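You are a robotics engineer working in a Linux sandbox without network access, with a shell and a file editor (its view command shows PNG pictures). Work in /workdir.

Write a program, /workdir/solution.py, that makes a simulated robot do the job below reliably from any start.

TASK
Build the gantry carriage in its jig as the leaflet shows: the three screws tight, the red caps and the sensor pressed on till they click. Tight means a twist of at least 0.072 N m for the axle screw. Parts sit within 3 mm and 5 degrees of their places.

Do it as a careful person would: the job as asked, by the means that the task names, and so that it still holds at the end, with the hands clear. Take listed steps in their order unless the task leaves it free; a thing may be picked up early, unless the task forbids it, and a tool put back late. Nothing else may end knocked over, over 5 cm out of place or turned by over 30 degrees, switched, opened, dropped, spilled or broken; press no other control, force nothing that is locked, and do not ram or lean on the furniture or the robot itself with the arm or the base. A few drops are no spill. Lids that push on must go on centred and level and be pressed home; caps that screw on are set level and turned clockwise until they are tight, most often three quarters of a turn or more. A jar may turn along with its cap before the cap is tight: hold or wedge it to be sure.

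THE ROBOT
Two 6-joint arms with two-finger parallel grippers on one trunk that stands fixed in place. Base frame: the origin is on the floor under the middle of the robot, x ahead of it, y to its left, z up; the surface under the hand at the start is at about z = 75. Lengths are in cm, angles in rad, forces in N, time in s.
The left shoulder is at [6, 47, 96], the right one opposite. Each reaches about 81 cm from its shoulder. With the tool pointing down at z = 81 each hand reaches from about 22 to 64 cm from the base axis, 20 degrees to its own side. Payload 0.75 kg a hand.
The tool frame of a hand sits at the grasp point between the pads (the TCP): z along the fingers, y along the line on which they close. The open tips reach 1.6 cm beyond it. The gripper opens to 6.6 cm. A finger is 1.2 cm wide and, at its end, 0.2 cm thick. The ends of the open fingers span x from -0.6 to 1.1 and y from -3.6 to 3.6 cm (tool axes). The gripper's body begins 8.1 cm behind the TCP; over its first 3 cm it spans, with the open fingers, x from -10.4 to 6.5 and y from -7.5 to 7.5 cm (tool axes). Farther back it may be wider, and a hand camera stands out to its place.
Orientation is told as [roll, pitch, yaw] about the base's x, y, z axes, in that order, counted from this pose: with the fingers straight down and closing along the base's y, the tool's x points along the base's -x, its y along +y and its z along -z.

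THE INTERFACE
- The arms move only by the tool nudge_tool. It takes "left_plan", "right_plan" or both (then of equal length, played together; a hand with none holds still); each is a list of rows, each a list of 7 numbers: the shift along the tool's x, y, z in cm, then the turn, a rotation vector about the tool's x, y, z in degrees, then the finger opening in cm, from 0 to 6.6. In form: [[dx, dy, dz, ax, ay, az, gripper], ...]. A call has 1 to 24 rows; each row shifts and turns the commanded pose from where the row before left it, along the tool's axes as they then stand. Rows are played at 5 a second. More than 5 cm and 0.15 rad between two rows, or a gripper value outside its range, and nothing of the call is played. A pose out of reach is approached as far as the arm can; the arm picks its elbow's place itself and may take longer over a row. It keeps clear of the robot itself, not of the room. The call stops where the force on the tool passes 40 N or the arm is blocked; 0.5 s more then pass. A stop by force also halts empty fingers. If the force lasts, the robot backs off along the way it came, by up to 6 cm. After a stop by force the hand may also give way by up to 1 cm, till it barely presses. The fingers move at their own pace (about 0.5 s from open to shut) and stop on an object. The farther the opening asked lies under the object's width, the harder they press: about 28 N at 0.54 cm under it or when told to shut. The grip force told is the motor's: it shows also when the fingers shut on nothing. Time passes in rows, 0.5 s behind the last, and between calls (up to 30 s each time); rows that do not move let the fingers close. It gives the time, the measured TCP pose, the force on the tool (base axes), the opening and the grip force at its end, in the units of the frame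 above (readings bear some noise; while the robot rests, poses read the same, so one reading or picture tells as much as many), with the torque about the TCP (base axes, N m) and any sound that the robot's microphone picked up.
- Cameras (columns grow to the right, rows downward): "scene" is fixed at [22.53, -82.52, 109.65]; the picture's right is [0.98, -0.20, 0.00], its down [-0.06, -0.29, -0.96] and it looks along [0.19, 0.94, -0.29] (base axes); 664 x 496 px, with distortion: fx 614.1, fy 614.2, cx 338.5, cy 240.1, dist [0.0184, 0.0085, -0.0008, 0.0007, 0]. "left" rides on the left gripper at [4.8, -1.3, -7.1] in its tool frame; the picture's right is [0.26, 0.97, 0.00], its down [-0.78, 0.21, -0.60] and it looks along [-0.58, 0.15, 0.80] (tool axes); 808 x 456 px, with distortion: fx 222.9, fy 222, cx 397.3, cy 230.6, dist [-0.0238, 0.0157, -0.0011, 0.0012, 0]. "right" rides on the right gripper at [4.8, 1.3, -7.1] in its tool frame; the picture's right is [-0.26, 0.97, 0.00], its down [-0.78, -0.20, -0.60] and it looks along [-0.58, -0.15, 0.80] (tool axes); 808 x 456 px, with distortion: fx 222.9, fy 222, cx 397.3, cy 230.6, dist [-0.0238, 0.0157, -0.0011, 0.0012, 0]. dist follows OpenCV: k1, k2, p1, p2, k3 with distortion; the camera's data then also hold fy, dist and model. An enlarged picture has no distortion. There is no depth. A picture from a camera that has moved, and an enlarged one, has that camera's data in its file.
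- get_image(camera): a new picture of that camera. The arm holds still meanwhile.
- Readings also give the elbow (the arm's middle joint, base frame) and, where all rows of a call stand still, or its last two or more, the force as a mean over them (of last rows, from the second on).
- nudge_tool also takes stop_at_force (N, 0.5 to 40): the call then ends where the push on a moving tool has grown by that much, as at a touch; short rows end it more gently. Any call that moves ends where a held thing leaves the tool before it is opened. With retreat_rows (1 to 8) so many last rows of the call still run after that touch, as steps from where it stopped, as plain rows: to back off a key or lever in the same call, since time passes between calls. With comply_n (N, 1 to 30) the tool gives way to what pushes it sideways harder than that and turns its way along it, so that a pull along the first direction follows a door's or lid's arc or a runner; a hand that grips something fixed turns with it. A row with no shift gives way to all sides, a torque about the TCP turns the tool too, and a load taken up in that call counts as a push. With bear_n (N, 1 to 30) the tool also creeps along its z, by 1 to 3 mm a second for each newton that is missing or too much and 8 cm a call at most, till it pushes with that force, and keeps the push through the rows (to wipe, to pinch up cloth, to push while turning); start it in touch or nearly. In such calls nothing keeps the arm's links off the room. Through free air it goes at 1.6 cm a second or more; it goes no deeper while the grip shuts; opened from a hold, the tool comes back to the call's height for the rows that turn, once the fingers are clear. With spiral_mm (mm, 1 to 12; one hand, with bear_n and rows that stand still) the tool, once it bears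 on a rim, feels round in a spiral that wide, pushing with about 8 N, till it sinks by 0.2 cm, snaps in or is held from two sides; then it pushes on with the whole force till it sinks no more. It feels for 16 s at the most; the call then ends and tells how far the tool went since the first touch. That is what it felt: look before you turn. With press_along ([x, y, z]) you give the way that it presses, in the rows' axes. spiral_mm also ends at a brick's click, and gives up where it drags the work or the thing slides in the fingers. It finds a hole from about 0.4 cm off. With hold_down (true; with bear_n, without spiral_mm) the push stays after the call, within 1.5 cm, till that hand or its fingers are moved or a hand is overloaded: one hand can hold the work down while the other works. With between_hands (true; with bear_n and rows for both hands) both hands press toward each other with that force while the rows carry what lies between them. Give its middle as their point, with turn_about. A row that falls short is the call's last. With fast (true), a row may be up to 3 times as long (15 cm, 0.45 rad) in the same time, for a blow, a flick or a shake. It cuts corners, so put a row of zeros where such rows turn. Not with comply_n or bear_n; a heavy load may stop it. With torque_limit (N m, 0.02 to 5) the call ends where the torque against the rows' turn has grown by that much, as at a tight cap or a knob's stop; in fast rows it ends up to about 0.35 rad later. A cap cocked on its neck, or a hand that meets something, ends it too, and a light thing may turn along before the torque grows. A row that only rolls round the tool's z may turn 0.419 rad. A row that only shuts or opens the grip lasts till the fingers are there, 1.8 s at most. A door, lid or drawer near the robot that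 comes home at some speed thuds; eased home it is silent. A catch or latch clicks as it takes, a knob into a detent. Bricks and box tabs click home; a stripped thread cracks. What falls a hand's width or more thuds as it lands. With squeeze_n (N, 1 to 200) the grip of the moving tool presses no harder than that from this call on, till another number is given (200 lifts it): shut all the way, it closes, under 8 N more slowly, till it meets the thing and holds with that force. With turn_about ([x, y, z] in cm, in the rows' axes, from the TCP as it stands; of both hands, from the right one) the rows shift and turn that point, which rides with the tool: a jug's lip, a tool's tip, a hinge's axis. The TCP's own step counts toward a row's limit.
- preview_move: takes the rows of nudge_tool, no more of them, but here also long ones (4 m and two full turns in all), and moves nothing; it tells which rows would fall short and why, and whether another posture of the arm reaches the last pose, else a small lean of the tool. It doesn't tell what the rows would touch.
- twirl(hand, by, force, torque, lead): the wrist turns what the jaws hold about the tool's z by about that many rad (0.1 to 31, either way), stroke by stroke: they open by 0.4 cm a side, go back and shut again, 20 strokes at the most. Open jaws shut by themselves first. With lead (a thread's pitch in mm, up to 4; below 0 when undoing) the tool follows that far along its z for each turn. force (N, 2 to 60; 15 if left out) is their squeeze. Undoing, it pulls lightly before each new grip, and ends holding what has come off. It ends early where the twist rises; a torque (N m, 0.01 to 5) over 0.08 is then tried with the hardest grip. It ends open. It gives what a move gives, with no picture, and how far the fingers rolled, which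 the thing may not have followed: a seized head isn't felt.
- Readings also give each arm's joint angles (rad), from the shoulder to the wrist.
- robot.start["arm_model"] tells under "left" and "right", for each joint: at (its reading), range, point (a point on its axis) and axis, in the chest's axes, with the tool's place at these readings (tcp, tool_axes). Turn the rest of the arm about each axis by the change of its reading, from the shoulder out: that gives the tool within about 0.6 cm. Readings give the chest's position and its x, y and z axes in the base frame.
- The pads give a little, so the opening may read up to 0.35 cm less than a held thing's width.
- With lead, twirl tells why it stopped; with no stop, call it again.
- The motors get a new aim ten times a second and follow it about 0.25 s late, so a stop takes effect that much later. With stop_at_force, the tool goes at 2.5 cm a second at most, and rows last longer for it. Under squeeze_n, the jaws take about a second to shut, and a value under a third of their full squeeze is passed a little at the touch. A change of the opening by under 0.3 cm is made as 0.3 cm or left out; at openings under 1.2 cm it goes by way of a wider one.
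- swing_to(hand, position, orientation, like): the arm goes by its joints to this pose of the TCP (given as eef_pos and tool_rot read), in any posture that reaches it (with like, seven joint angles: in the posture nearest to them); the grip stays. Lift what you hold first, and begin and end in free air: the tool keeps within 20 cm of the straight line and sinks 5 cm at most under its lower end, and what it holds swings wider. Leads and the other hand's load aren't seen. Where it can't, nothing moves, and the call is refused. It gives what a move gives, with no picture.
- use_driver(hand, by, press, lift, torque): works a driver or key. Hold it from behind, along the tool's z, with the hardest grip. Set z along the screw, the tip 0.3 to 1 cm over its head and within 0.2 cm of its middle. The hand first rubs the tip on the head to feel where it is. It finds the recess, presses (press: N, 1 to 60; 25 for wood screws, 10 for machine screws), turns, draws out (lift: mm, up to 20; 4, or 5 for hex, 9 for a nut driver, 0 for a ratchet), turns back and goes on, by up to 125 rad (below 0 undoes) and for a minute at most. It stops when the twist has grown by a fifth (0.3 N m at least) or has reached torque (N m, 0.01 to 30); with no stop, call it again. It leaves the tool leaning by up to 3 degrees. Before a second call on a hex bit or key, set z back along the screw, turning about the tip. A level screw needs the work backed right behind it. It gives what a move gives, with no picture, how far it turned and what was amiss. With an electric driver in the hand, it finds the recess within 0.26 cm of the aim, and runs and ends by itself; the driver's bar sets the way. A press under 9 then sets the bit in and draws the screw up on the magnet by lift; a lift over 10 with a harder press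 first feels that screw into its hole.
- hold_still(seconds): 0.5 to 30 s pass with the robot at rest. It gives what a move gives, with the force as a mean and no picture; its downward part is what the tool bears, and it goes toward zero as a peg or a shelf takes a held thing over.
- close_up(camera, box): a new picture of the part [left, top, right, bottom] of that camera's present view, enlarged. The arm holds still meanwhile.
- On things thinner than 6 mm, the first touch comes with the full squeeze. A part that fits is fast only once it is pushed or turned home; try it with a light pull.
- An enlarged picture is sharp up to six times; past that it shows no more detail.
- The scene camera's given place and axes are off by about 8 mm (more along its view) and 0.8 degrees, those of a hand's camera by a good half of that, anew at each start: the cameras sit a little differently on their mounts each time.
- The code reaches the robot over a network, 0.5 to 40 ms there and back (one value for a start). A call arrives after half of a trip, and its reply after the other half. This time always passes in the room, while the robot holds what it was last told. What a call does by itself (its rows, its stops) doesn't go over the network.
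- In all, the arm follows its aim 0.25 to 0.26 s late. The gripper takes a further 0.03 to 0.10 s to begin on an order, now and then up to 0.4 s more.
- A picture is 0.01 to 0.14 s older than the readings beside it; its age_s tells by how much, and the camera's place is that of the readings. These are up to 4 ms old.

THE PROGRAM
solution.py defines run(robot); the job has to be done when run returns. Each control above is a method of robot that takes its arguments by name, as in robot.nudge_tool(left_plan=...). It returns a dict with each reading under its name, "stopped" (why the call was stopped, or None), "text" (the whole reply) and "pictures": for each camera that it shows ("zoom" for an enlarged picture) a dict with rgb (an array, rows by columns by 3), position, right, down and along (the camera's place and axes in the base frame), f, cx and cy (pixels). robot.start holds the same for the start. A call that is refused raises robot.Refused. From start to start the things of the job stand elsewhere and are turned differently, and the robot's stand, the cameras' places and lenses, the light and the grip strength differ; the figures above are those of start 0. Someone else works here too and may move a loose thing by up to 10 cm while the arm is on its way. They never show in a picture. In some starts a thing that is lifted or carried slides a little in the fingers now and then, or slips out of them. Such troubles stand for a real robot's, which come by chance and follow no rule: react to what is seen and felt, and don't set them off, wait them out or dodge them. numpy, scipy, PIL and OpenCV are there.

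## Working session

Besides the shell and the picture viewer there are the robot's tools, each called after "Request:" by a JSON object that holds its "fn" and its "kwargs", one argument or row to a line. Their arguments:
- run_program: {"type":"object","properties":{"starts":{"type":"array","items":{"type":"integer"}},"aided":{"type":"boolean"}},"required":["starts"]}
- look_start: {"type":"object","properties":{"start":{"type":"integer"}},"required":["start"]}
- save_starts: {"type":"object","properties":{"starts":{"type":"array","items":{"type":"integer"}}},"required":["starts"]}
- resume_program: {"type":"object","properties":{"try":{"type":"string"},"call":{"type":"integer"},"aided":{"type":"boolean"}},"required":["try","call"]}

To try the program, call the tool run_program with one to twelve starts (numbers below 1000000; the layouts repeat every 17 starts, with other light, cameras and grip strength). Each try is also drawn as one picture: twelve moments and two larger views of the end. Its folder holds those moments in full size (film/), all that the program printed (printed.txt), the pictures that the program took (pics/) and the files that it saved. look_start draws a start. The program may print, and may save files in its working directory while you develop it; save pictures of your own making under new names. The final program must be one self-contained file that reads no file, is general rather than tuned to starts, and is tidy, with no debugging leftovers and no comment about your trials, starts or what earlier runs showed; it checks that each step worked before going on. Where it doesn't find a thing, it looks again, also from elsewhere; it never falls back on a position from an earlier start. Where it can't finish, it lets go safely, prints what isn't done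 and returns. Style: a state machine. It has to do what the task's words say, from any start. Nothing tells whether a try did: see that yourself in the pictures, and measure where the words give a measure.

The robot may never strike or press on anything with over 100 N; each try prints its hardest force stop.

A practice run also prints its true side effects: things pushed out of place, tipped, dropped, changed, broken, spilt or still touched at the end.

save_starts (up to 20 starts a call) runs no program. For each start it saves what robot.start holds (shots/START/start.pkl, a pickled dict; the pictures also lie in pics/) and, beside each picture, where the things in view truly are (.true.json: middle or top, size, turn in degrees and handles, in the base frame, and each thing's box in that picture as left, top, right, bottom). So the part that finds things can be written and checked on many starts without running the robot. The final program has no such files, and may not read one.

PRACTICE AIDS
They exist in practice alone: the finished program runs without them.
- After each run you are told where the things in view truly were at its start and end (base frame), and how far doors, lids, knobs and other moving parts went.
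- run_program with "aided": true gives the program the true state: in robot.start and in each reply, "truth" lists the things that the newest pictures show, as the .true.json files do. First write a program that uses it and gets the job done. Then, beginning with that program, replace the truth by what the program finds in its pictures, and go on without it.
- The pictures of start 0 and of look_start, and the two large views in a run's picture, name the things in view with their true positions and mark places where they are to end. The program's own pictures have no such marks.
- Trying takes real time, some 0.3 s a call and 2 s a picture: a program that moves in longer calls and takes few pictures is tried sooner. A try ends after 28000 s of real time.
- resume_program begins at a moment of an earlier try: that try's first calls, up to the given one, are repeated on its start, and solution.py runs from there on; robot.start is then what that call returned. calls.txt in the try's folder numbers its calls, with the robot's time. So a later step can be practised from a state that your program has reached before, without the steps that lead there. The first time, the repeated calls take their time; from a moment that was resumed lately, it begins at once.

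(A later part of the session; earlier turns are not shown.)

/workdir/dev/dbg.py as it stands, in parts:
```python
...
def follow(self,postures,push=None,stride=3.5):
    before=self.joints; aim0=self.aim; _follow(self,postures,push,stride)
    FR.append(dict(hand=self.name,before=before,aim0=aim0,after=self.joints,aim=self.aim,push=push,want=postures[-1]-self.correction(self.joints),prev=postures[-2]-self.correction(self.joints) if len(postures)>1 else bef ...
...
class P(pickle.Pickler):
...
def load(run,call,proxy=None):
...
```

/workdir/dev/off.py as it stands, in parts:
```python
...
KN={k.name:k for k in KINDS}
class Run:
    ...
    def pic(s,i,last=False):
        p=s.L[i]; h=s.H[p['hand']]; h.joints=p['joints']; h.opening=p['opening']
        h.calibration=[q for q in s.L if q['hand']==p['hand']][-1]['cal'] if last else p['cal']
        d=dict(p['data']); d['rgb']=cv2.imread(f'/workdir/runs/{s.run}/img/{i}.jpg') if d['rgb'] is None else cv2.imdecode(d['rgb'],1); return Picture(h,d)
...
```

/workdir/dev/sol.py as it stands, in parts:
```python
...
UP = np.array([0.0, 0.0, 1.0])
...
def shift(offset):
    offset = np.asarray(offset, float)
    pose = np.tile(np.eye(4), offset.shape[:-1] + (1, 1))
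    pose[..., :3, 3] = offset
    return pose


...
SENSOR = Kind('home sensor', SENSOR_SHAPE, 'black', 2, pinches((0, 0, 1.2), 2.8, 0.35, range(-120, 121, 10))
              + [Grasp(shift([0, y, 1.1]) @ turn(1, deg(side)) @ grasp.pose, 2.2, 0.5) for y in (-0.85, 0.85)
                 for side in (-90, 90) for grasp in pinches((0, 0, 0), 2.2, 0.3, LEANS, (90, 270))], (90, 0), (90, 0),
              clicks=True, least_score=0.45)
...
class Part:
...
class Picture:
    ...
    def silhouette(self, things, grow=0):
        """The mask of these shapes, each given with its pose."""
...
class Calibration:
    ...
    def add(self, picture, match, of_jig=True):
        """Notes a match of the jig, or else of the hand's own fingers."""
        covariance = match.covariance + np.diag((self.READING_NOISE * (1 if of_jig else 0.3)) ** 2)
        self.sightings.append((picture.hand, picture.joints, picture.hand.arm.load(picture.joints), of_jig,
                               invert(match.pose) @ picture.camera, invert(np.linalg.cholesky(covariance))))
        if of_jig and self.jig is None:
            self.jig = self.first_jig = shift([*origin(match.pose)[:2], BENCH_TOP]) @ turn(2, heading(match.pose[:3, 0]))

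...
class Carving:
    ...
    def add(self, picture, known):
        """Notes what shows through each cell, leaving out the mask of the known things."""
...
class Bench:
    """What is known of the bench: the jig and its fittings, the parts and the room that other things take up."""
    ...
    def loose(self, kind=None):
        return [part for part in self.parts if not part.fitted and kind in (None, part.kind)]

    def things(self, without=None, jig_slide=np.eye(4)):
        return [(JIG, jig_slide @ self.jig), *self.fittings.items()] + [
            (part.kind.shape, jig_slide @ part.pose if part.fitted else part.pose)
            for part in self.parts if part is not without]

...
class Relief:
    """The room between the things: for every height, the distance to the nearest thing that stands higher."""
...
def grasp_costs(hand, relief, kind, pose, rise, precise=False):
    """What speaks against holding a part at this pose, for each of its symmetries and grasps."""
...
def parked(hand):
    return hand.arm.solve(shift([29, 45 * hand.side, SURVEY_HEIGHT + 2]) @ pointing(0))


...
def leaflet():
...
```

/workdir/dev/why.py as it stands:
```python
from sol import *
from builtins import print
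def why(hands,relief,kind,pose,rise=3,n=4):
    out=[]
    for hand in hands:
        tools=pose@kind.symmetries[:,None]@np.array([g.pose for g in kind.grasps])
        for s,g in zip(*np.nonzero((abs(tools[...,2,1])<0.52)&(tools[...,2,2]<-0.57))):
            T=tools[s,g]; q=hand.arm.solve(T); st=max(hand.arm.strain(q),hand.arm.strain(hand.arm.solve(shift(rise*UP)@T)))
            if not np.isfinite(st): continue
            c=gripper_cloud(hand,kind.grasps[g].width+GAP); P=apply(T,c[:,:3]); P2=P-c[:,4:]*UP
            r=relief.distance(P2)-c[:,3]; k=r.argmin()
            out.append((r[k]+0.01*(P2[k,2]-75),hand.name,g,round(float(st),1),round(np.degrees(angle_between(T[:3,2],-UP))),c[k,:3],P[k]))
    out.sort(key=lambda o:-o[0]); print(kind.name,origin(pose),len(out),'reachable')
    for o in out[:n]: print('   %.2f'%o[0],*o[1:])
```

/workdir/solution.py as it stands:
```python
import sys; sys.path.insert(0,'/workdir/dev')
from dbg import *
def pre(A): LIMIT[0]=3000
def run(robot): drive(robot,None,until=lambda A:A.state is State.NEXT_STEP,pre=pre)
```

```bash
cd /workdir/dev; cat src/30* src/75* src/80*; cat t7.py t12.py
```

```text
# --------------------------------------------------------------------------------------- pictures

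@dataclass
class Match:
    """Where a shape was found in a picture, the share of its edges that showed, and the fit's covariance."""
    pose: np.ndarray
    score: float
    covariance: np.ndarray = None


class Picture:
    """A picture of a hand's camera, placed in the room by that hand's present calibration."""

    def __init__(self, hand, data):
        self.hand, self.joints, self.opening = hand, hand.joints, hand.opening
        self.data = data
        self.rgb = cv2.GaussianBlur(data['rgb'].astype(np.float32), (0, 0), 0.8)
        self.size = np.array(self.rgb.shape[1::-1])
        self.focal = np.array([data['f'], data.get('fy', data['f'])], float)
        self.centre = np.array([data['cx'], data['cy']], float)
        self.distortion = np.array(data.get('dist', np.zeros(5)), float)
        self.calibration = None

    @property
    def tool(self):
        if self.calibration is not self.hand.calibration:
            self.calibration = self.hand.calibration
            self.tool_pose = self.hand.true_pose(self.joints)
        return self.tool_pose

    @property
    def camera(self):
        return self.tool @ self.hand.mount()

    def pixels(self, points):
        local = apply(invert(self.camera), points)
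        x, y = np.moveaxis(local[..., :2] / np.maximum(local[..., 2:], 0.01), -1, 0)
        k1, k2, p1, p2, _ = self.distortion
        r2 = np.minimum(x * x + y * y, 6)
        gain = 1 + k1 * r2 + k2 * r2 * r2
        return np.stack([x * gain + 2 * p1 * x * y + p2 * (r2 + 2 * x * x),
                         y * gain + 2 * p2 * x * y + p1 * (r2 + 2 * y * y)], -1) * self.focal + self.centre

    def on_level(self, pixels, z):
        """Where the rays of these pixels meet the level z."""
        lens = np.array([[self.focal[0], 0, self.centre[0]], [0, self.focal[1], self.centre[1]], [0, 0, 1]])
        flat = cv2.undistortPoints(np.asarray(pixels, float).reshape(-1, 1, 2), lens, self.distortion)[:, 0]
        rays = np.c_[flat, np.ones(len(flat))] @ self.camera[:3, :3].T
        eye = origin(self.camera)
        return eye + rays * ((z - eye[2]) / np.minimum(rays[:, 2], -1e-3))[:, None]

    def contains(self, pixels, border=4):
        return ((pixels >= border) & (pixels < self.size - border)).all(-1)

    def sample(self, image, pixels):
        return cv2.remap(image, pixels.astype(np.float32), None, cv2.INTER_LINEAR, borderMode=cv2.BORDER_REPLICATE)

    def screens(self, margin=0.15):
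        """The hand's own fingers, as things that hide edges."""
        return [(fingers(self.opening), self.tool, margin)]

    def silhouette(self, things, grow=0):
        """The mask of these shapes, each given with its pose."""
        mask = np.zeros(self.rgb.shape[:2], np.uint8)
        for shape, pose, *_ in things:
            for solid in shape.solids:
                corners = self.pixels(apply(pose, solid))
                if self.contains(corners, -200).any():
                    cv2.fillConvexPoly(mask, cv2.convexHull(np.clip(corners, -2e4, 2e4).round().astype(np.int32)), 1)
        return cv2.dilate(mask, np.ones((2 * grow + 1,) * 2, np.uint8)) > 0

    @cached_property
    def own_fingers(self):
        return self.silhouette(self.screens(), 6).astype(np.uint8)

    @cached_property
    def tint(self):
        """Red and blue against green, as logarithms."""
        logs = np.log(self.rgb + 6)
        return logs[..., [0, 2]] - logs[..., [1]]

    @cached_property
    def strangeness(self):
        """How far each pixel is from showing the green mat: above 1 it shows something else."""
        green = (self.tint[..., 0] < -0.25) & (abs(self.tint[..., 1] + 0.25) < 0.25)
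        if green.sum() < 500:
            return np.full(green.shape, 2, np.float32)
        return np.maximum(norm(self.tint - np.median(self.tint[green], 0), axis=2) / 0.2,
                          0.3 * np.median(self.rgb[green, 1]) / (self.rgb[..., 1] + 1))

    def slide_onto(self, shape, pose, play, glossy=False):
        """Slides a shape over the bench, by so many cm at most, to cover best what is not mat.

        Of a glossy shape only the top counts, for its sides mirror the mat. Returns the slide, and the shares of the
        shape and of its surroundings that then show as mat.
        """
        eye, solids = origin(self.camera), [apply(pose, solid) for solid in shape.solids]
        green = -0.75 - 5 * self.tint[..., 0] if glossy else 1.5 - self.strangeness
        for points in solids if glossy else ():
            points[:, 2] = points[:, 2].max()
        level, cell = solids[0][:, 2].mean(), min(0.05 + 0.01 * np.ptp(shape.points), 0.2)
        shadows = [(eye + (points - eye) * (level - eye[2]) / np.minimum(points[:, 2:] - eye[2], 0.3 * (level - eye[2])))[:, :2]
                   for points in solids]
        corner, reach = np.vstack(shadows).min(0) - 6 * cell, int(play / cell)
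        inside = np.zeros((np.ptp(np.vstack(shadows), axis=0) / cell + 13).astype(int), np.float32)
        for shadow in shadows:
            cv2.fillConvexPoly(inside, cv2.convexHull((16 * (shadow - corner)[:, ::-1] / cell).astype(np.int32)), 1, 8, 4)
        around = cv2.dilate(inside, cv2.getStructuringElement(cv2.MORPH_ELLIPSE, (11, 11))) - inside
        grid = corner + cell * (np.moveaxis(np.indices(np.add(inside.shape, 2 * reach)), 0, -1) - reach)
        pixels = self.pixels(np.insert(grid, 2, level, axis=2))
        shown = (self.contains(pixels, 1) & ~self.sample(self.own_fingers, pixels).astype(bool)).astype(np.float32)
        mat = shown * np.clip(self.sample(green, pixels), 0, 1)
        slides = cell * (np.moveaxis(np.indices((2 * reach + 1,) * 2), 0, -1) - reach)
        votes = cv2.matchTemplate(shown / 2 - mat, inside / inside.sum() - around / around.sum(), cv2.TM_CCORR)
        best = np.unravel_index((votes - 0.02 * norm(slides, axis=2)).argmax(), votes.shape)
        shares = (cv2.matchTemplate(mat, region, cv2.TM_CCORR)[best] / region.sum() for region in (inside, around))
        return np.r_[slides[best], 0], *shares

    def blobs(self, level, known):
        """The things on the mat outside the known mask, each with its outline on the bench and its colour's name."""
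        mask = cv2.morphologyEx((self.strangeness > 1).astype(np.uint8), cv2.MORPH_CLOSE, np.ones((3, 3))) & ~known
        _, labels, boxes, _ = cv2.connectedComponentsWithStats(mask)
        for label, (left, top, width, height, area) in enumerate(boxes[1:], 1):
            if area >= 6 and self.contains(np.array([[left, top], [left + width, top + height]]), 2).all():
                rows, columns = np.nonzero(labels[top:top + height, left:left + width] == label)
                outline = cv2.convexHull(np.c_[columns + left, rows + top].astype(np.int32))[:, 0]
                yield self.on_level(outline, level), self.colour_name((rows + top, columns + left))

    def colour_name(self, region):
        """The colour of what is not mat in a region of the picture."""
        colours = self.rgb[region][self.strangeness[region] > 1]
        if not len(colours):
            return None
        red, green, blue = colours.mean(0)
        tests = dict(red=red > 1.4 * green, blue=blue > 1.6 * red and blue > 1.15 * green, yellow=red > 1.3 * blue,
                     black=np.percentile(colours, 75) < 0.45 * np.median(self.rgb[self.strangeness < 1, 1]), grey=True)
        return next(name for name, passed in tests.items() if passed)

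    def edge_points(self, shape, pose, screens):
        """Visible edge points of a shape, with their pixels, outward normals in the picture and colours."""
        eye = origin(self.camera)
        points, along, outward, colours = shape.visible_edges(apply(invert(pose), eye), 4 / self.focal[0])
        pixels = self.pixels(apply(pose, points))
        keep = self.contains(pixels)
        for screen, where, margin in screens:
            keep[keep] = ~screen.hides(apply(invert(where), eye), apply(invert(where) @ pose, points[keep]), margin)
        along, outward = (self.pixels(apply(pose, points + 1e-3 * d)) - pixels for d in (along, outward))
        normals = along[:, ::-1] * [1, -1] / (norm(along, axis=1)[:, None] + 1e-12)
        normals *= np.sign((normals * outward).sum(1))[:, None]
        return points[keep], pixels[keep], normals[keep], colours[keep]

    def edge_strength(self, pixels, normals, colours, reach):
        """The fitting colour step along each normal, from -reach to +reach pixels."""
        offsets = np.arange(-reach - 1, reach + 2)
        profile = self.sample(self.rgb, pixels[:, None] + offsets[:, None] * normals[:, None])
        step = (profile[:, :-2] - profile[:, 2:]) / 2
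        return np.where(colours.any(1)[:, None], (step * colours[:, None]).sum(2), norm(step, axis=2) / 2)

    def nearest_edges(self, pixels, normals, colours, reach):
        """The pixel of the best edge along each normal, and how far it can be trusted."""
        strength = self.edge_strength(pixels, normals, colours, reach)
        offsets = np.arange(1 - reach, reach)
        before, at, after = strength[:, :-2], strength[:, 1:-1], strength[:, 2:]
        peaks = np.maximum(at, 0) * ((at >= before) & (at > after))
        best = np.arange(len(pixels)), (np.sqrt(peaks) * np.exp(-0.8 * (offsets / reach) ** 2)).argmax(1)
        fine = 0.5 * (before - after)[best] / np.minimum((before - 2 * at + after)[best], -1e-6)
        offset = offsets[best[1]] + np.clip(fine, -0.5, 0.5)
        return pixels + offset[:, None] * normals, np.clip((peaks[best] - 2) / 6, 0, 1)

    def best_slide(self, pixels, normals, colours, slide):
        """The shift of all edge points together, up to so many pixels, that meets most edges."""
        reach = int(1.5 * slide) + 1
        strength = np.sqrt(np.maximum(self.edge_strength(pixels, normals, colours, reach), 0))
        strength = cv2.blur(strength.astype(np.float32), (5, 1))
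        steps = np.arange(-slide, slide + 1, max(1, slide // 15))
        shifts = np.stack(np.meshgrid(steps, steps), -1).reshape(-1, 2)
        votes = strength[np.arange(len(pixels)), (shifts @ normals.T).round().astype(int) + reach].mean(1)
        return shifts[votes.argmax()], votes.max()

    def match(self, shape, guess, sigma, screens=(), pivot=None, reach=12, slide=0):
        """Fits a shape to the edges. Sigma tells how far the guess may be off, in the pivot's frame."""
        pivot = guess if pivot is None else pivot
        inside, prior = invert(pivot) @ guess, np.diag(sigma ** -2.0)
        twist, pose = np.zeros(6), guess

        def step(points, normals, misses, weights):
            local = apply(from_twist(twist) @ inside, points)
            moves = [np.cross(axis, local - twist[3:]) for axis in np.eye(3)] + [0 * local + axis for axis in np.eye(3)]
            pixels = self.pixels(apply(pivot, local + 1e-4 * np.array([0 * local] + moves)))
            slopes = 1e4 * ((pixels[1:] - pixels[0]) * normals).sum(2)
            covariance = invert((slopes * weights) @ slopes.T + prior)
            return covariance @ (slopes @ (weights * misses) - prior @ twist), covariance

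        blur = shape.blur * self.focal[0] / norm(origin(guess) - origin(self.camera))
        for span in [0] * bool(slide) + [max(round(reach * k), 3, int(2 + blur)) for k in (1, 1, 0.67, 0.5, 0.33, 0, 0)]:
            points, pixels, normals, colours = self.edge_points(shape, pose, screens)
            if len(points) < 10:
                return Match(guess, 0.0)
            if span:
                targets, trust = self.nearest_edges(pixels, normals, colours, span)
            else:
                targets, trust = pixels + self.best_slide(pixels, normals, colours, slide)[0], 1
            for width in (1.2 * span, 0.8 * span, 0.55 * span) if span else (None,):
                misses = ((targets - self.pixels(apply(pose, points))) * normals).sum(1)
                weights = 0.15 if width is None else np.maximum(1 - (misses / width) ** 2, 0) ** 2 * (3 / width) ** 2
                change, covariance = step(points, normals, misses, trust * weights * min(1, 60 / len(points)))
                twist = twist + change
                pose = pivot @ from_twist(twist) @ inside
        return Match(pose, float(((abs(misses) < 1 + blur) & (trust > 0.2)).mean()), covariance)

    def best_match(self, shape, guesses, sigma, **options):
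        return max((self.match(shape, guess, sigma, **options) for guess in guesses), key=lambda match: match.score)

    def match_screw(self, guesses, screens=()):
        """Fits a screw that lies on the mat. It mirrors the mat, save where it throws the view upward."""
        middle = self.pixels(apply(guesses[0], SCREW.middle))
        scale = 25 * norm(origin(guesses[0]) - origin(self.camera)) / self.focal[0]  # window pixels per pixel
        window = middle + (np.stack(np.meshgrid(np.arange(100), np.arange(100)), -1) - 50) / scale
        shown = 1 - self.sample(self.silhouette(screens, 3).astype(np.float32), window)
        seen = cv2.GaussianBlur(self.sample(np.clip(self.strangeness - 0.5, 0, 1), window), (0, 0), 1.2) * shown
        normals = np.cross(SCREW_FACETS[:, 2] - SCREW_FACETS[:, 0], SCREW_FACETS[:, 3] - SCREW_FACETS[:, 1])
        normals /= norm(normals, axis=1)[:, None]
        recess = SCREW_FACETS[:, :, 2].min(1) > 1.6

        def difference(pose):
            view = SCREW.middle - apply(invert(pose), origin(self.camera))
            facing = normals @ view / norm(view)
            rising = (view / norm(view) - 2 * facing[:, None] * normals) @ pose[2, :3]
            shade = np.where(recess, 1, np.clip(0.5 + 2 * rising, 0, 1))
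            corners = (16 * (100 + 2 * scale * (self.pixels(apply(pose, SCREW_FACETS)) - middle))).astype(np.int32)
            drawn = np.zeros((200, 200), np.float32)
            for k in np.flatnonzero(facing < 0)[::1 if view[2] < 0 else -1]:
                cv2.fillConvexPoly(drawn, corners[k], float(shade[k]), cv2.LINE_8, 4)
            drawn = cv2.GaussianBlur(drawn, (0, 0), 2.4)[::2, ::2] * shown
            return ((drawn - seen) ** 2).sum() / ((drawn ** 2).sum() + (seen ** 2).sum() + 1e-6)

        def moved(guess, move):
            pivot = shift(apply(guess, SCREW.middle))
            return pivot @ shift([move[0], move[1], 0]) @ turn(2, move[2]) @ invert(pivot) @ guess

        matches = []
        for guess in sorted(guesses, key=difference)[:3]:
            fit = minimize(lambda move: difference(moved(guess, move)), np.zeros(3), method='Nelder-Mead',
                           options=dict(initial_simplex=0.2 * np.eye(4, 3), xatol=0.005, fatol=0.001))
            matches.append(Match(moved(guess, fit.x), 1 - 1.5 * fit.fun))
        return max(matches, key=lambda match: match.score)


# --------------------------------------------------------------------------------- turning screws

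TIGHT = 0.072  # N m
THREAD_PITCH, SCREW_TRAVEL, HEAD_HEIGHT = 0.08, 0.5, 0.48


class Wrench:
    """A hand that stands over a screw and turns it by rolling its wrist. Heights count from the top of the plate."""
    OPENING, ROLL_STEP = 1.6, 0.1
    AXIS = np.array([0.15, 0.0, TIP[2]])  # where the screw's axis passes between the fingertips

    def __init__(self, hands, relief, hole):
        """Takes the most upright stance over the hole that leaves room for long strokes."""
        stances = []
        for hand, lean in itertools.product(hands, deg(np.arange(0, 25, 1.5))):
            tool = moved_to(pointing(heading(hole - hand.arm.shoulder), lean), hole + 0.15 * UP) @ shift(-TIP[2] * UP)
            postures = np.tile(hand.arm.solve(tool), (55, 1))
            postures[:, 5] = hand.arm.sign * self.ROLL_STEP * np.arange(-27, 28)
            strain = hand.arm.strain(postures[27])
            if np.isfinite(strain + hand.arm.strain(hand.arm.solve(lifted(tool, 3.0)))):
                runs, count = ndimage.label(relief.room(hand, postures, gripper_cloud(hand, self.OPENING), -0.1) > -0.3)
                stances += [(strain + 25 * lean + 60 / run.sum(), hand, postures[run])
                            for run in (runs == k for k in range(1, count + 1)) if run.sum() > 9]
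        if not stances:
            raise Trouble('no hand has room to turn the screw')
        _, self.hand, postures = min(stances, key=lambda stance: stance[0])
        self.attitudes = moved_to(self.hand.arm.pose(postures), np.zeros(3))
        self.hole, self.drags = hole, []

    def tool(self, attitude, height, point=AXIS):
        return moved_to(attitude, self.hole + height * UP) @ shift(-point)

    def overlook(self, height, share):
        """A pose so high over the screw, at this share of a stroke."""
        return self.tool(self.attitudes[int(share * len(self.attitudes))], height)

    def wind_back(self, tool):
        """Rolls the free hand to where a stroke begins, and notes what its wrist's own friction takes."""
        hand = self.hand
        angle = hand.arm.sign * (hand.arm.solve(tool)[5] - hand.posture[5])
        if hand.spin(angle):
            hand.anchor(0.5)
        elif abs(angle) > 0.2:
            self.drags.append(np.sign(angle) * hand.twist)

    def pinch_stroke(self, gap):
        """Turns the head, which is still so far from its seat, between the fingertips.

        Returns the angle, and whether the screw was felt to reach its seat.
        """
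        hand, span = self.hand, self.ROLL_STEP * (len(self.attitudes) - 1)
        lowest = apply(self.attitudes, fingers(0.8, 0.02).points - self.AXIS)[..., 2].min()
        tool = self.tool(self.attitudes[0], max(gap - 0.15, 0) + 0.03 - lowest)
        hand.grip = self.OPENING
        self.wind_back(tool)
        hand.settle(lifted(tool, max(-hand.miss(tool, self.AXIS)[5] - 0.5, 0)), self.AXIS, 0.25, 1.0, tries=2, push=0)
        hand.settle(tool, self.AXIS, across=0.15, height=0.08, push=0)
        hand.set_fingers(0.0)
        print('    pinch gap %.2f' % gap, 10 * hand.miss(tool, self.AXIS)[3:], hand.opening, '%.1f' % span)  # DEV
        start, stopped = hand.joints[5], 'the head was missed'
        if 0.6 < hand.opening < 1.0:
            hand.bear(-1.5 * UP)
            stopped = hand.spin(span, **(dict(torque_limit=TIGHT / 2) if gap < 0.15 else {}))
        angle = abs(hand.joints[5] - start)
        print('      twist %.2f angle %.1f' % (hand.twist, angle), hand.opening, 10 * (apply(hand.pose, self.AXIS) - apply(tool, self.AXIS)))  # DEV
        hand.grip = self.OPENING
        hand.rest()
        if stopped:
            hand.anchor(0.6)
        return angle, 'torque' in stopped

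    def bearing_stroke(self):
        """Bears on the seated head with the ends of both fingers and turns them. Returns the twist that it took.

        The fingers stay a little apart, so that they rub on the rim of the head and keep out of its recess.
        """
        hand, point = self.hand, np.array([0.2, 0.0, TIP[2]])
        level = min(self.attitudes[3:-3], key=lambda attitude: abs(attitude[2, 1]))
        tool = self.tool(level @ turn(2, -0.25), HEAD_HEIGHT, point)
        hand.rise(max(hand.miss(tool, point)[5] + 0.8, 0.1))
        self.wind_back(tool)
        hand.grip = 0.55
        hand.follow([hand.arm.solve(lifted(tool, 0.8))], push=0)
        hand.settle(lifted(tool, 0.2), point, across=0.05, height=0.1, tries=8, push=0)
        hand.step_towards(lifted(tool, -0.05), point, push=2)
        hand.bear(23 * tool[:3, 2])
        before = hand.miss(tool, point)[3:]
        stopped = hand.spin(0.5, step=0.04, torque_limit=1.25 * TIGHT)
        twist = 1.25 * TIGHT if 'torque' in stopped else hand.twist - np.mean(self.drags or 0.08)
        after = hand.miss(tool, point)[3:]
        print('    bearing twist %.3f drag %.3f' % (twist, np.mean(self.drags or 0.08)), 10 * before, 10 * after, hand.opening, hand.force)  # DEV
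        hand.anchor()
        hand.anchor(0.9)
        on_head = max(abs(before[2]), abs(after[2])) < 0.25 and norm(after[:2]) < 0.35 and norm(after - before) < 0.2
        return twist if on_head else None


# ----------------------------------------------------------------------------------------- survey

SURVEY_HEIGHT = BENCH_TOP + 26
WORK_MIDDLE = np.array([42.0, 0.0, BENCH_TOP])
# A view is given by the swing of the lean away from the arm's line, that lean and the hand's spin, in degrees.
JIG_VIEWS = ((0, 20, 0), (30, 25, -70), (-30, 25, 70), (0, 35, 150))
BENCH_VIEWS = (((34, 38), (0, 0, 0)), ((58, 38), (0, 20, 0)), ((40, 26), (0, 10, 60)), ((30, 10), (0, 15, 0)),
               ((46, 6), (0, 20, 0)), ((58, 8), (0, 30, 0)), ((56, 22), (0, 30, -60)), ((68, 20), (0, 25, 90)),
               ((66, 36), (0, 12, 90)), ((64, -2), (0, 32, 90)), ((40, 24), (0, 0, 90)), ((26, 30), (0, 0, 90)))


def overlooking(hand, point, height, view):
    """A posture at this height of the tool, with the point in the camera's free view."""
    swing, lean, spin = deg(view)
    attitude = pointing(heading(point - hand.arm.shoulder) + hand.side * swing, lean) @ turn(2, hand.side * spin)
    sight, eye = apply(attitude, [-0.12, 0, 1]), origin(attitude @ hand.mount())
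    return hand.arm.solve(moved_to(attitude, point - eye - sight * (point[2] - height - eye[2]) / sight[2]))


def parked(hand):
    return hand.arm.solve(shift([29, 45 * hand.side, SURVEY_HEIGHT + 2]) @ pointing(0))


def glide(hand, posture):
    """Goes to a posture above everything on the bench and comes to rest; tells whether it is in reach."""
    if not np.isfinite(hand.arm.strain(posture)):
        return False
    hand.follow([posture])
    hand.rest()
    return True


def sight_fingers(hand, calibration):
    hand.set_fingers(4.0)
    picture = hand.zoom(apply(hand.pose, fingers(4.0, 2.5).points))
    match = picture.best_match(fingers(hand.opening), picture.tool @ shift(np.outer((-0.8, -0.4, 0, 0.4, 0.8), UP)),
                               spread(0.7, 0.4), slide=70, reach=20)
    if match.score > 0.85:
        calibration.add(picture, match, of_jig=False)


def calibrate(hands):
    """Calibrates both hands and returns the jig's pose."""
    calibration = Calibration(hands)
    for hand in hands:
        hand.anchor(max(SURVEY_HEIGHT + 1 - origin(hand.pose)[2], 0))
        glide(hand, parked(hand))
    for hand in hands:
        for place, view in BENCH_VIEWS:
            sight_fingers(hand, calibration)
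            if calibration.count(hand, of_jig=False):
                break
            glide(hand, overlooking(hand, np.r_[place[0], place[1] * hand.side, BENCH_TOP], SURVEY_HEIGHT, view))
        hand.grip = 0.0
        for attempt, view in enumerate(2 * JIG_VIEWS):
            middle = WORK_MIDDLE + [0, 4 * attempt * hand.side, 0] if calibration.jig is None else origin(calibration.jig)
            if glide(hand, overlooking(hand, middle, SURVEY_HEIGHT, view)):
                picture = hand.look() if calibration.jig is None else hand.zoom(middle + lathe([(13, 0), (13, 4)]))
                if match := spot_jig(picture, BENCH_TOP):
                    calibration.add(picture, match)
            if calibration.count(hand, of_jig=True) >= len(JIG_VIEWS):
                break
        glide(hand, parked(hand))
        if calibration.count(hand, of_jig=True) < 2 or not calibration.count(hand, of_jig=False):
            raise Trouble(f'the {hand.name} hand could not be calibrated on the jig')
    calibration.solve()
    return calibration


def survey(hands, bench, offset=(0, 0)):
    for hand in hands:
        hand.grip = 0.0
        for place, view in BENCH_VIEWS:
            point = np.r_[np.add(place, offset) * (1, hand.side), bench.level]
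            if glide(hand, overlooking(hand, point, SURVEY_HEIGHT, view)):
                bench.scan(hand)
        glide(hand, parked(hand))


# offline planning check on surveyed benches: whole sequence
from dbg import *
import sol
sol.print=lambda *a:None
for run in sys.argv[1:]:
    M=pickle.load(open(f'/workdir/runs/{run}/marks.pkl','rb')) ; D=pickle.load(open(f'/workdir/runs/{run}/data.pkl','rb'))
    from off import Run,KN
    R=Run(run); hands=list(R.H.values())
    B=Bench(D['jig']); B.parts=[Part(KN[n],p) for n,p in D['parts']]
    for i,p in enumerate(R.L):
        if np.any(p['data'].get('dist',0)) and p['cal'].any(): P=R.pic(i); B.follow(P); B.carving.add(P,P.silhouette(B.things(jig_slide=B.jig_slide),4))
    for h in hands: h.calibration=np.zeros(18); h.joints=parked(h)
    out=''; t0=time.time()
    for s in leaflet():
        seat=(B.jig@shift(4.5*UP) if s.on_plate else B.jig)@s.place; nm=s.kind.name.split()[-1][:2]
        if s.gap is not None:
            if s.gap:
                hole=origin(seat)+0.6*UP; part=min(B.parts,key=lambda p:norm(p.middle-hole))
                try: w=Wrench(hands,Relief(B,part),hole); out+=' [%s %d %.0f]'%(w.hand.name[0],len(w.attitudes),np.degrees(angle_between(w.attitudes[0,:3,2],-UP)))
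                except Trouble as e: out+=' [NO STANCE]'
            continue
        out+=' '+nm+':'
        for hop in range(4):
            if not B.loose(s.kind): out+='NONE'; break
            for relay in (0,1):
                m=min((plan_move(hands,Relief(B,p),p,seat,s.lead_in,relay) for p in B.loose(s.kind)),key=lambda m:m.cost)
                if m.cost<RELAY_COST+2: break
            if not np.isfinite(m.cost): out+='INF%s'%[p.middle[:2].round().tolist() for p in B.loose(s.kind)]; m.part.pose=seat; m.part.fitted=True; break
            h=m.hand; out+='%s%.0f'%(h.name[0],m.cost)
            try:
                rel=Relief(B,m.part); c=gripper_cloud(h,m.grasp.width+GAP); h.joints=parked(h)
                for T in (lifted(m.source@m.grasp.pose,HOVER),lifted(m.target@m.grasp.pose,s.lead_in+1.5 if m.final else HOVER)):
                    q=h.arm.solve(T); rel.route(h,q,c); h.joints=q
            except Trouble as e: out+='(NOWAY)'
            m.part.pose=m.target; m.part.fitted=m.final
            if m.final:
                if s.kind.clicks:
                    try: hh,o,g=pressing_grasp(hands,Relief(B,m.part),s.kind,m.part.pose); out+='{%s%.0f}'%(hh.name[0],np.degrees(angle_between(g[:3,2],-UP)))
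                    except Trouble: out+='{NOPRESS}'
                break
    print(run,out,'%.0fs'%(time.time()-t0),flush=True)
from off import *
import dbg
from why import why
A=dbg.load(sys.argv[1],int(sys.argv[2])); B=A.bench
for p in B.loose(A.step.kind): why(A.hands,Relief(B,p),p.kind,p.pose,n=5)
if len(sys.argv)>3:
    x,y=map(int,sys.argv[3:5]); print('rows x from',x-6,'cols y from',y-12); print(B.carving.heights()[x-24:x-6,y+50:y+72].astype(int))
```

```bash
cd /workdir/dev; cat why.py dbg.py rs lg build.py; ls; ls ../runs | tail -30; df -h /workdir | tail -1
```

```text
from sol import *
from builtins import print
def why(hands,relief,kind,pose,rise=3,n=4):
    out=[]
    for hand in hands:
        tools=pose@kind.symmetries[:,None]@np.array([g.pose for g in kind.grasps])
        for s,g in zip(*np.nonzero((abs(tools[...,2,1])<0.52)&(tools[...,2,2]<-0.57))):
            T=tools[s,g]; q=hand.arm.solve(T); st=max(hand.arm.strain(q),hand.arm.strain(hand.arm.solve(shift(rise*UP)@T)))
            if not np.isfinite(st): continue
            c=gripper_cloud(hand,kind.grasps[g].width+GAP); P=apply(T,c[:,:3]); P2=P-c[:,4:]*UP
            r=relief.distance(P2)-c[:,3]; k=r.argmin()
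            out.append((r[k]+0.01*(P2[k,2]-75),hand.name,g,round(float(st),1),round(np.degrees(angle_between(T[:3,2],-UP))),c[k,:3],P[k]))
    out.sort(key=lambda o:-o[0]); print(kind.name,origin(pose),len(out),'reachable')
    for o in out[:n]: print('   %.2f'%o[0],*o[1:])
# development helpers (not part of the final program)
import os,sys,pickle,time,io,copy,traceback,zlib,builtins; sys.path.insert(0,'/workdir/dev')
import sol
from sol import *
np.set_printoptions(precision=2,suppress=True,linewidth=220)
LOG=[]; TEXT=[]; LIVE=[]; T0=time.time()
def log(*a):
    f=io.StringIO(); builtins.print(*a,file=f); TEXT.append(f.getvalue()); LIVE and LIVE[0].write(f.getvalue())
sol.print=log
_init=Picture.__init__
def init(self,hand,data):
    _init(self,hand,data)
    if data is not hand.lens:
        d=dict(data); os.makedirs('img',exist_ok=True); cv2.imwrite('img/%d.jpg'%len(LOG),d['rgb'],[cv2.IMWRITE_JPEG_QUALITY,98,cv2.IMWRITE_JPEG_SAMPLING_FACTOR,cv2.IMWRITE_JPEG_SAMPLING_FACTOR_444]); d['rgb']=None
        self.index=len(LOG); LOG.append(dict(hand=hand.name,joints=hand.joints,opening=hand.opening,data=d,cal=hand.calibration,fits=[],time=hand.reply['time_s']))
        log('      pic #%d'%self.index)
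Picture.__init__=init
NAMES={id(s):k.name for k in KINDS for s in (k.shape,k.close_shape)}; NAMES[id(JIG)]='jig'
def note(self,name,m):
    if hasattr(self,'index'): LOG[self.index]['fits'].append((name,m.pose,m.score))
    return m
_match=Picture.match; _ms=Picture.match_screw
Picture.match=lambda self,shape,*a,**k: note(self,NAMES.get(id(shape),'fingers'),_match(self,shape,*a,**k))
Picture.match_screw=lambda self,*a,**k: note(self,'axle screw',_ms(self,*a,**k))
FR=[]; WALL=[]; TRUTH=[]; LIMIT=[900]
_learn=Friction.learn; _follow=Hand.follow
def follow(self,postures,push=None,stride=3.5):
    before=self.joints; aim0=self.aim; _follow(self,postures,push,stride)
    FR.append(dict(hand=self.name,before=before,aim0=aim0,after=self.joints,aim=self.aim,push=push,want=postures[-1]-self.correction(self.joints),prev=postures[-2]-self.correction(self.joints) if len(postures)>1 else before,load=self.arm.load(self.joints),time=self.reply['time_s'],force=self.force))
Hand.follow=follow
class Proxy:
    def __init__(s,robot,calls=0): s.robot=robot; s.calls=calls; s.start=robot.start; s.Refused=robot.Refused; s.time=0
    def __getattr__(s,name):
        def f(**k):
            if time.time()-T0>LIMIT[0]: raise RuntimeError('watchdog')
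            s.calls+=1; t0=time.time(); r=getattr(s.robot,name)(**k); WALL.append((s.calls,name,r.get('time_s',s.time)-s.time,time.time()-t0)); s.time=r.get('time_s',s.time)
            if r.get('truth') and r.get('pictures'): t=r['truth']; TRUTH.append((len(LOG),s.calls,t['things'] if isinstance(t,dict) else t))
            if 'sound' in r['text'].lower() or 'click' in r['text'].lower() or r['stopped']: log('      !!',s.calls,r['stopped'],[l for l in r['text'].splitlines() if 'sound' in l.lower() or 'click' in l.lower()])
            return r
        return f
class P(pickle.Pickler):
    def persistent_id(s,o):
        if isinstance(o,Proxy): return 'robot'
        if isinstance(o,Kind): return 'K'+o.name
        if isinstance(o,Shape) and o in dict(JIG_FITTINGS): return 'F%d'%list(dict(JIG_FITTINGS)).index(o)
        if isinstance(o,State): return 'S'+o.name
class U(pickle.Unpickler):
    def persistent_load(s,i): return s.proxy if i=='robot' else JIG_FITTINGS[int(i[1])][0] if i[0]=='F' else State[i[1:]] if i[0]=='S' else next(k for k in KINDS if k.name==i[1:])
def dump(A):
    for h in A.hands: h.reply={k:v for k,v in h.reply.items() if k!='pictures'}; h.lens['rgb']=np.zeros_like(h.lens['rgb'])
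    c=A.bench.carving; cells=c.cells; c.cells=None
    f=io.BytesIO(); P(f).dump(A); c.cells=cells; return zlib.compress(f.getvalue(),1)
def load(run,call,proxy=None):
    u=U(io.BytesIO(zlib.decompress(pickle.load(open(f'/workdir/runs/{run}/marks.pkl','rb'))[call]))); u.proxy=proxy; A=u.load()
    A.bench.carving.cells=Carving(A.bench.level).cells
    S={x.name:x for x in leaflet()}; A.steps=list(S.values())[list(S).index(A.steps[0].name):] if A.steps else []; A.step=A.step and S[A.step.name]
    class R0: start=pickle.load(open(f'/workdir/runs/{run}/data.pkl','rb'))['start']
    F=Assembly(R0)
    if 'hand' not in vars(A) and A.move: A.hand,A.part=A.move.hand,A.move.part
    for h in A.hands:
        if h.friction.state.shape!=Friction().state.shape: h.friction=Friction()
    for new,old in ((F,A),*zip(F.hands,A.hands)):
        for k,v in vars(new).items():
            if not hasattr(old,k): setattr(old,k,v)
    return A
def drive(robot,resume=None,until=lambda A:False,extra=None,pre=None):
    LIVE.append(open('log.txt','w',buffering=1))
    R=Proxy(robot,resume[-1] if resume else 0); marks={}; A=load(*resume[:2],R) if resume else Assembly(R)
    if resume and len(resume)>2:
        for h in A.hands: h.read(robot.start); h.aim=h.resting_aim()
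    if resume:
        for h in A.hands: h.reply['time_s']=0
    if pre: pre(A)
    try:
        while A.state is not State.DONE and not until(A):
            if A.bench: marks[R.calls]=dump(A)
            log(A.state.name,'call',R.calls,'t',R.time,'w',round(time.time()-T0),A.step.name if A.step and A.state.name in('PLAN','TAKE_STANCE') else '')
            A.advance()
        if extra: marks[R.calls]=dump(A); log('EXTRA call',R.calls); extra(A)
    except Trouble as e: log('TROUBLE',e)
    except Exception: log(traceback.format_exc()[-900:])
    finally:
        pickle.dump(marks,open('marks.pkl','wb')); pickle.dump(FR,open('fr.pkl','wb')); pickle.dump(WALL,open('wall.pkl','wb'))
        start=dict(robot.start)
        if resume: start=pickle.load(open(f'/workdir/runs/{resume[0]}/data.pkl','rb'))['start']
        pickle.dump(dict(pics=LOG,start=start,truth=TRUTH,**(dict(parts=[(p.kind.name,p.pose) for p in A.bench.parts],jig=A.bench.jig,heights=A.bench.carving.heights(A.bench.things())) if A.bench else dict(jig=None))),open('data.pkl','wb'))
        print('left',len(A.steps),A.state.name,'calls',R.calls,'cpu',round(time.process_time()),'wall',round(time.time()-T0),'recov',sum(t.startswith('RECOVER') for t in TEXT),'|',TEXT[-1].strip()[-150:])
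#!/bin/bash
# rs RUN CALL 'until-expression' 'statement run first'
cd /workdir; python3 dev/build.py
if [ "$1" = 0 ]; then R=None; else R="('$1',$2)"; fi
cat > solution.py <<EOT
import sys; sys.path.insert(0,'/workdir/dev')
from dbg import *
def pre(A): ${4:-pass}
def run(robot): drive(robot,$R,until=lambda A:${3:-False},pre=pre)
EOT
#!/bin/bash
# lg RUN [from-pattern] : the log without servo steps
sed -n "/${2:-.}/,\$p" /workdir/runs/$1/log.txt | grep -v "^      ${3:-step}" | awk '/^      pic/{p=$2;next} /^(      way|APPROACH|PICK|NEXT_STEP|INSPECT)/{next} {sub(/^ +/," ");gsub(/ +/," ");print $0 (p?" " p:"");p=""}' | cut -c1-150
import glob,sys
s=''.join(open(f).read() for f in sorted(glob.glob('/workdir/dev/src/*.py'))).rstrip()+'\n'
open('/workdir/dev/sol.py','w').write(s)
if 'final' in sys.argv:
    open('/workdir/solution.py','w').write(''.join(l for l in s.splitlines(True) if not l.rstrip().endswith('# DEV')))
__pycache__
an1.py
an2.py
an3.py
an4.py
an5.py
an6.py
bench.py
build.py
calib0.py
dbg.py
ed.py
edge.py
fix.py
geo.py
geo2.py
geo3.py
geo4.py
geo5.py
geo6.py
img
kin.py
lg
m.py
mont.py
off.py
p1.py
p2.py
p3.py
p4.py
p5.py
p6.py
p7.py
p8.py
p9.py
plotq.py
reb.py
rect.py
rs
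sol.py
src
src_bak_0500
t1.py
t10.py
t11.py
t12.py
t13.py
t14.py
t15.py
t16.py
t17.py
t18.py
t19.py
t2.py
t20.py
t21.py
t22.py
t3.py
t4.py
t5.py
t6.py
t7.py
t8.py
t9.py
topdown.py
u1.py
u2.py
u3.py
u4.py
u5.py
u6.py
u7.py
u8.py
v1.py
v2.py
v3.py
v4.py
why.py
x0.pkl
042_start0
043_start0
044_start0
044_start1
044_start2
044_start3
044_start4
044_start5
044_start6
044_start7
044_start8
045_start10
045_start11
045_start12
045_start13
045_start14
045_start15
045_start16
045_start9
046_start0
047_start0
048_start0
049_start105
049_start11
049_start110
049_start111
049_start112
049_start115
049_start116
049_start117
/dev/vda        252G  4.8G   77G   6% /
```

```bash
cd /workdir/dev; cat off.py | head -50; cat > t23.py <<'E'
from dbg import *
import sol
from why import why
sol.print=lambda *a:None
from off import Run,KN
def bench(run):
    D=pickle.load(open(f'/workdir/runs/{run}/data.pkl','rb'))
    R=Run(run); hands=list(R.H.values())
    B=Bench(D['jig']); B.parts=[Part(KN[n],p) for n,p in D['parts']]
    for i,p in enumerate(R.L):
        if np.any(p['data'].get('dist',0)) and p['cal'].any(): P=R.pic(i); B.follow(P); B.carving.add(P,P.silhouette(B.things(jig_slide=B.jig_slide),4))
    for h in hands: h.calibration=np.zeros(18); h.joints=parked(h)
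    return hands,B
if __name__=='__main__':
  hands,B=bench(sys.argv[1])
  s=B.loose(SENSOR)[0]; print(s.pose)
  why(hands,Relief(B,s),SENSOR,s.pose)
  for st in leaflet():
    seat=(B.jig@shift(4.5*UP) if st.on_plate else B.jig)@st.place
    if st.gap is None:
        if st.kind is SENSOR: break
        p=B.loose(st.kind)[0]; p.pose=seat; p.fitted=True
  why(hands,Relief(B,s),SENSOR,seat,n=10)
  for h in hands:
    a=grasp_costs(h,Relief(B,s),SENSOR,seat,2.2,True).min(0); b=grasp_costs(h,Relief(B,s),SENSOR,s.pose,3).min(0)
    print(h.name); print(np.c_[np.arange(-120,121,10),a[:25],b[:25]].T)
E
python3 t23.py 049_start105
```

```text
# offline helpers: replay saved pictures
import sys,pickle,json,glob,time; sys.path.insert(0,'/workdir/dev')
from sol import *
np.set_printoptions(precision=2,suppress=True,linewidth=220)
KN={k.name:k for k in KINDS}
class Run:
    def __init__(s,run):
        s.run=run; s.D=pickle.load(open(f'/workdir/runs/{run}/data.pkl','rb')); s.start=s.D['start']; s.no=int(run.split('start')[1])
        s.H={n:Hand(s,n) for n in('left','right')}; s.L=s.D['pics']
    def pic(s,i,last=False):
        p=s.L[i]; h=s.H[p['hand']]; h.joints=p['joints']; h.opening=p['opening']
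        h.calibration=[q for q in s.L if q['hand']==p['hand']][-1]['cal'] if last else p['cal']
        d=dict(p['data']); d['rgb']=cv2.imread(f'/workdir/runs/{s.run}/img/{i}.jpg') if d['rgb'] is None else cv2.imdecode(d['rgb'],1); return Picture(h,d)
    def show(s,i,gamma=1,best=True):
        p=s.pic(i); im=(255*(p.data['rgb']/255.)**gamma).astype('u1'); F={}
        for n,pose,sc in s.L[i]['fits']:
            if n not in F or sc>F[n][1] or not best: F[n]=(pose,sc)
        for k,(n,(pose,sc)) in enumerate(F.items()):
            draw(p,JIG if n=='jig' else fingers(p.opening) if n=='fingers' else KN[n].close_shape,pose,im)
            cv2.putText(im,f'{n} {sc:.2f}',(5,50+25*k),0,.8,(255,255,0),2)
        cv2.putText(im,f'#{i} {p.hand.name} t={s.L[i]["time"]}',(5,22),0,.8,(255,255,0),2)
        return im
def truth(start):
    T={}
    for f in glob.glob(f'/workdir/shots/{start%17}/pics/*.true.json'):
        for t in json.load(open(f))['things']: T[tuple(t['centre'])]=t
    return list(T.values())
def mont(ims,f='/workdir/v/a.png',cols=3,w=None):
    ims=[np.clip(i,0,255).astype('u1') for i in ims]
    if w: ims=[cv2.resize(i,(w,int(w*ims[0].shape[0]/ims[0].shape[1])),interpolation=cv2.INTER_AREA) for i in ims]
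    ims+=[ims[0]*0]*(-len(ims)%cols)
    cv2.imwrite(f,np.vstack([np.hstack(ims[k:k+cols]) for k in range(0,len(ims),cols)])[:,:,::-1])
def draw(p,shape,pose,im=None,col=(255,255,0),screens=()):
    im=p.data['rgb'].copy() if im is None else im
    for u in p.edge_points(shape,pose,screens)[1]: cv2.circle(im,(int(round(u[0])),int(round(u[1]))),1 if p.focal[0]>500 else 0,col,-1)
    return im
if __name__=='__main__':
    # off.py RUN indices cols width gamma
    R=Run(sys.argv[1]); I=eval('np.r_[%s]'%sys.argv[2]); a=sys.argv[3:]+[3,600,1][len(sys.argv)-3:]
    mont([R.show(i%len(R.L),float(a[2])) for i in I],cols=int(a[0]),w=int(a[1]))
[[  0.    -0.18   0.98  31.93]
 [  0.     0.98   0.18 -16.59]
 [ -1.     0.     0.    75.27]
 [  0.     0.     0.     1.  ]]
home sensor [ 31.93 -16.59  75.27] 194 reachable
   2.42 right 35 0.1 5 [-0.54 -2.25  0.45] [ 35.22 -16.    76.25]
   2.42 right 168 0.1 5 [-0.54 -2.25  0.45] [ 35.22 -16.    76.25]
   2.42 right 53 0.2 0 [1.11 2.25 0.45] [ 35.24 -16.11  76.17]
   2.42 right 148 0.2 0 [1.11 2.25 0.45] [ 35.24 -16.11  76.17]Traceback (most recent call last):
  File "/workdir/dev/t23.py", line 22, in <module>
    p=B.loose(st.kind)[0]; p.pose=seat; p.fitted=True
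      ~~~~~~~~~~~~~~~~^^^
IndexError: list index out of range
```

```bash
cd /workdir/dev; sed -i 's/        p=B.loose(st.kind)\[0\]; p.pose=seat; p.fitted=True/        p=(B.loose(st.kind) or [Part(st.kind,seat)])[0]; p.pose=seat; p.fitted=True/' t23.py; python3 t23.py 049_start105
```

```text
[[  0.    -0.18   0.98  31.93]
 [  0.     0.98   0.18 -16.59]
 [ -1.     0.     0.    75.27]
 [  0.     0.     0.     1.  ]]
home sensor [ 31.93 -16.59  75.27] 194 reachable
   2.42 right 35 0.1 5 [-0.54 -2.25  0.45] [ 35.22 -16.    76.25]
   2.42 right 168 0.1 5 [-0.54 -2.25  0.45] [ 35.22 -16.    76.25]
   2.42 right 53 0.2 0 [1.11 2.25 0.45] [ 35.24 -16.11  76.17]
   2.42 right 148 0.2 0 [1.11 2.25 0.45] [ 35.24 -16.11  76.17]
home sensor [48.19  5.9  80.08] 12 reachable
   1.38 left 13 0.7 10 [1.11 1.97 0.45] [47.31  7.86 81.99]
   1.13 left 11 0.7 10 [-0.54  1.97  0.45] [47.15  3.92 81.96]
   1.13 left 14 0.1 20 [1.11 1.97 0.45] [47.2   7.86 81.83]
   0.57 left 10 0.2 20 [-0.76  2.02 -0.15] [46.64  3.86 82.25]
   0.57 left 15 0.1 30 [ 1.23  2.02 -0.15] [46.71  7.91 82.11]
   0.32 left 9 0.2 30 [-0.76  2.02 -0.15] [46.5   3.86 81.97]
   0.05 left 16 0.1 40 [ 1.37  2.09 -0.85] [46.04  7.97 82.29]
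   -0.05 left 8 0.1 40 [-1.01  2.09 -0.85] [45.76  3.79 82.03]
   -0.05 left 17 0.4 50 [ 1.37  2.09 -0.85] [45.89  7.97 81.9 ]
   -0.05 right 17 3.0 50 [ 1.37  2.09 -0.85] [45.89  7.97 81.9 ]
left
[[-120.   -110.   -100.    -90.    -80.    -70.    -60.    -50.    -40.    -30.    -20.    -10.      0.     10.     20.     30.     40.     50.     60.     70.     80.     90.    100.    110.    120.  ]
 [    inf     inf     inf     inf     inf     inf     inf     inf     inf    2.77    1.73    1.37     inf    2.36    2.61    4.63     inf     inf     inf     inf     inf     inf     inf     inf     inf]
 [    inf     inf     inf     inf     inf     inf     inf     inf     inf     inf     inf     inf     inf     inf     inf     inf     inf     inf     inf     inf     inf     inf     inf     inf     inf]]
right
[[-120. -110. -100.  -90.  -80.  -70.  -60.  -50.  -40.  -30.  -20.  -10.    0.   10.   20.   30.   40.   50.   60.   70.   80.   90.  100.  110.  120.]
 [  inf   inf   inf   inf   inf   inf   inf   inf   inf   inf   inf   inf   inf   inf   inf   inf   inf   inf   inf   inf   inf   inf   inf   inf   inf]
 [  inf   inf   inf   inf   inf   inf   inf   inf   inf   inf   inf   inf   inf   inf   inf   inf   inf   inf   inf   inf   inf   inf   inf   inf   inf]]
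```

```bash
cd /workdir; for r in 041_start0 042_start0 043_start0 046_start0 047_start0 048_start0; do echo == $r; ls runs/$r; head -3 runs/$r/calls.txt | cut -c1-200; wc -l runs/$r/calls.txt; grep -E "^[A-Z_]+ call" runs/$r/log.txt | sed -n '1p;$p'; done
```

```text
== 041_start0
calls.txt
data.pkl
film
film.png
fr.pkl
log.txt
marks.pkl
pics
printed.txt
solution.py
wall.pkl
1 0.8 s swing_to
2 3.9 s nudge_tool
3 4.6 s nudge_tool
701 runs/041_start0/calls.txt
EXTRA call 609
EXTRA call 609
== 042_start0
calls.txt
data.pkl
film
film.png
fr.pkl
log.txt
marks.pkl
pics
printed.txt
solution.py
wall.pkl
1 0.8 s swing_to
2 3.9 s nudge_tool
3 4.6 s nudge_tool
1247 runs/042_start0/calls.txt
TAKE_STANCE call 556 t 0 w 1 tightening the rear left screw
RUN_DOWN call 1240 t 1312.7 w 1569 
== 043_start0
calls.txt
data.pkl
film
film.png
fr.pkl
log.txt
marks.pkl
pics
printed.txt
solution.py
wall.pkl
1 0.8 s swing_to
2 3.9 s nudge_tool
3 4.6 s nudge_tool
788 runs/043_start0/calls.txt
EXTRA call 609
EXTRA call 609
== 046_start0
calls.txt
data.pkl
film
film.png
fr.pkl
log.txt
marks.pkl
pics
printed.txt
solution.py
wall.pkl
1 0.8 s swing_to
2 3.9 s nudge_tool
3 4.6 s nudge_tool
653 runs/046_start0/calls.txt
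EXTRA call 609
EXTRA call 609
== 047_start0
calls.txt
data.pkl
film
film.png
fr.pkl
log.txt
marks.pkl
pics
printed.txt
solution.py
wall.pkl
1 0.8 s swing_to
2 3.9 s nudge_tool
3 4.6 s nudge_tool
826 runs/047_start0/calls.txt
EXTRA call 609
EXTRA call 609
== 048_start0
calls.txt
data.pkl
film
film.png
fr.pkl
log.txt
marks.pkl
pics
printed.txt
solution.py
wall.pkl
1 0.8 s swing_to
2 3.9 s nudge_tool
3 4.6 s nudge_tool
847 runs/048_start0/calls.txt
EXTRA call 609
EXTRA call 609
```

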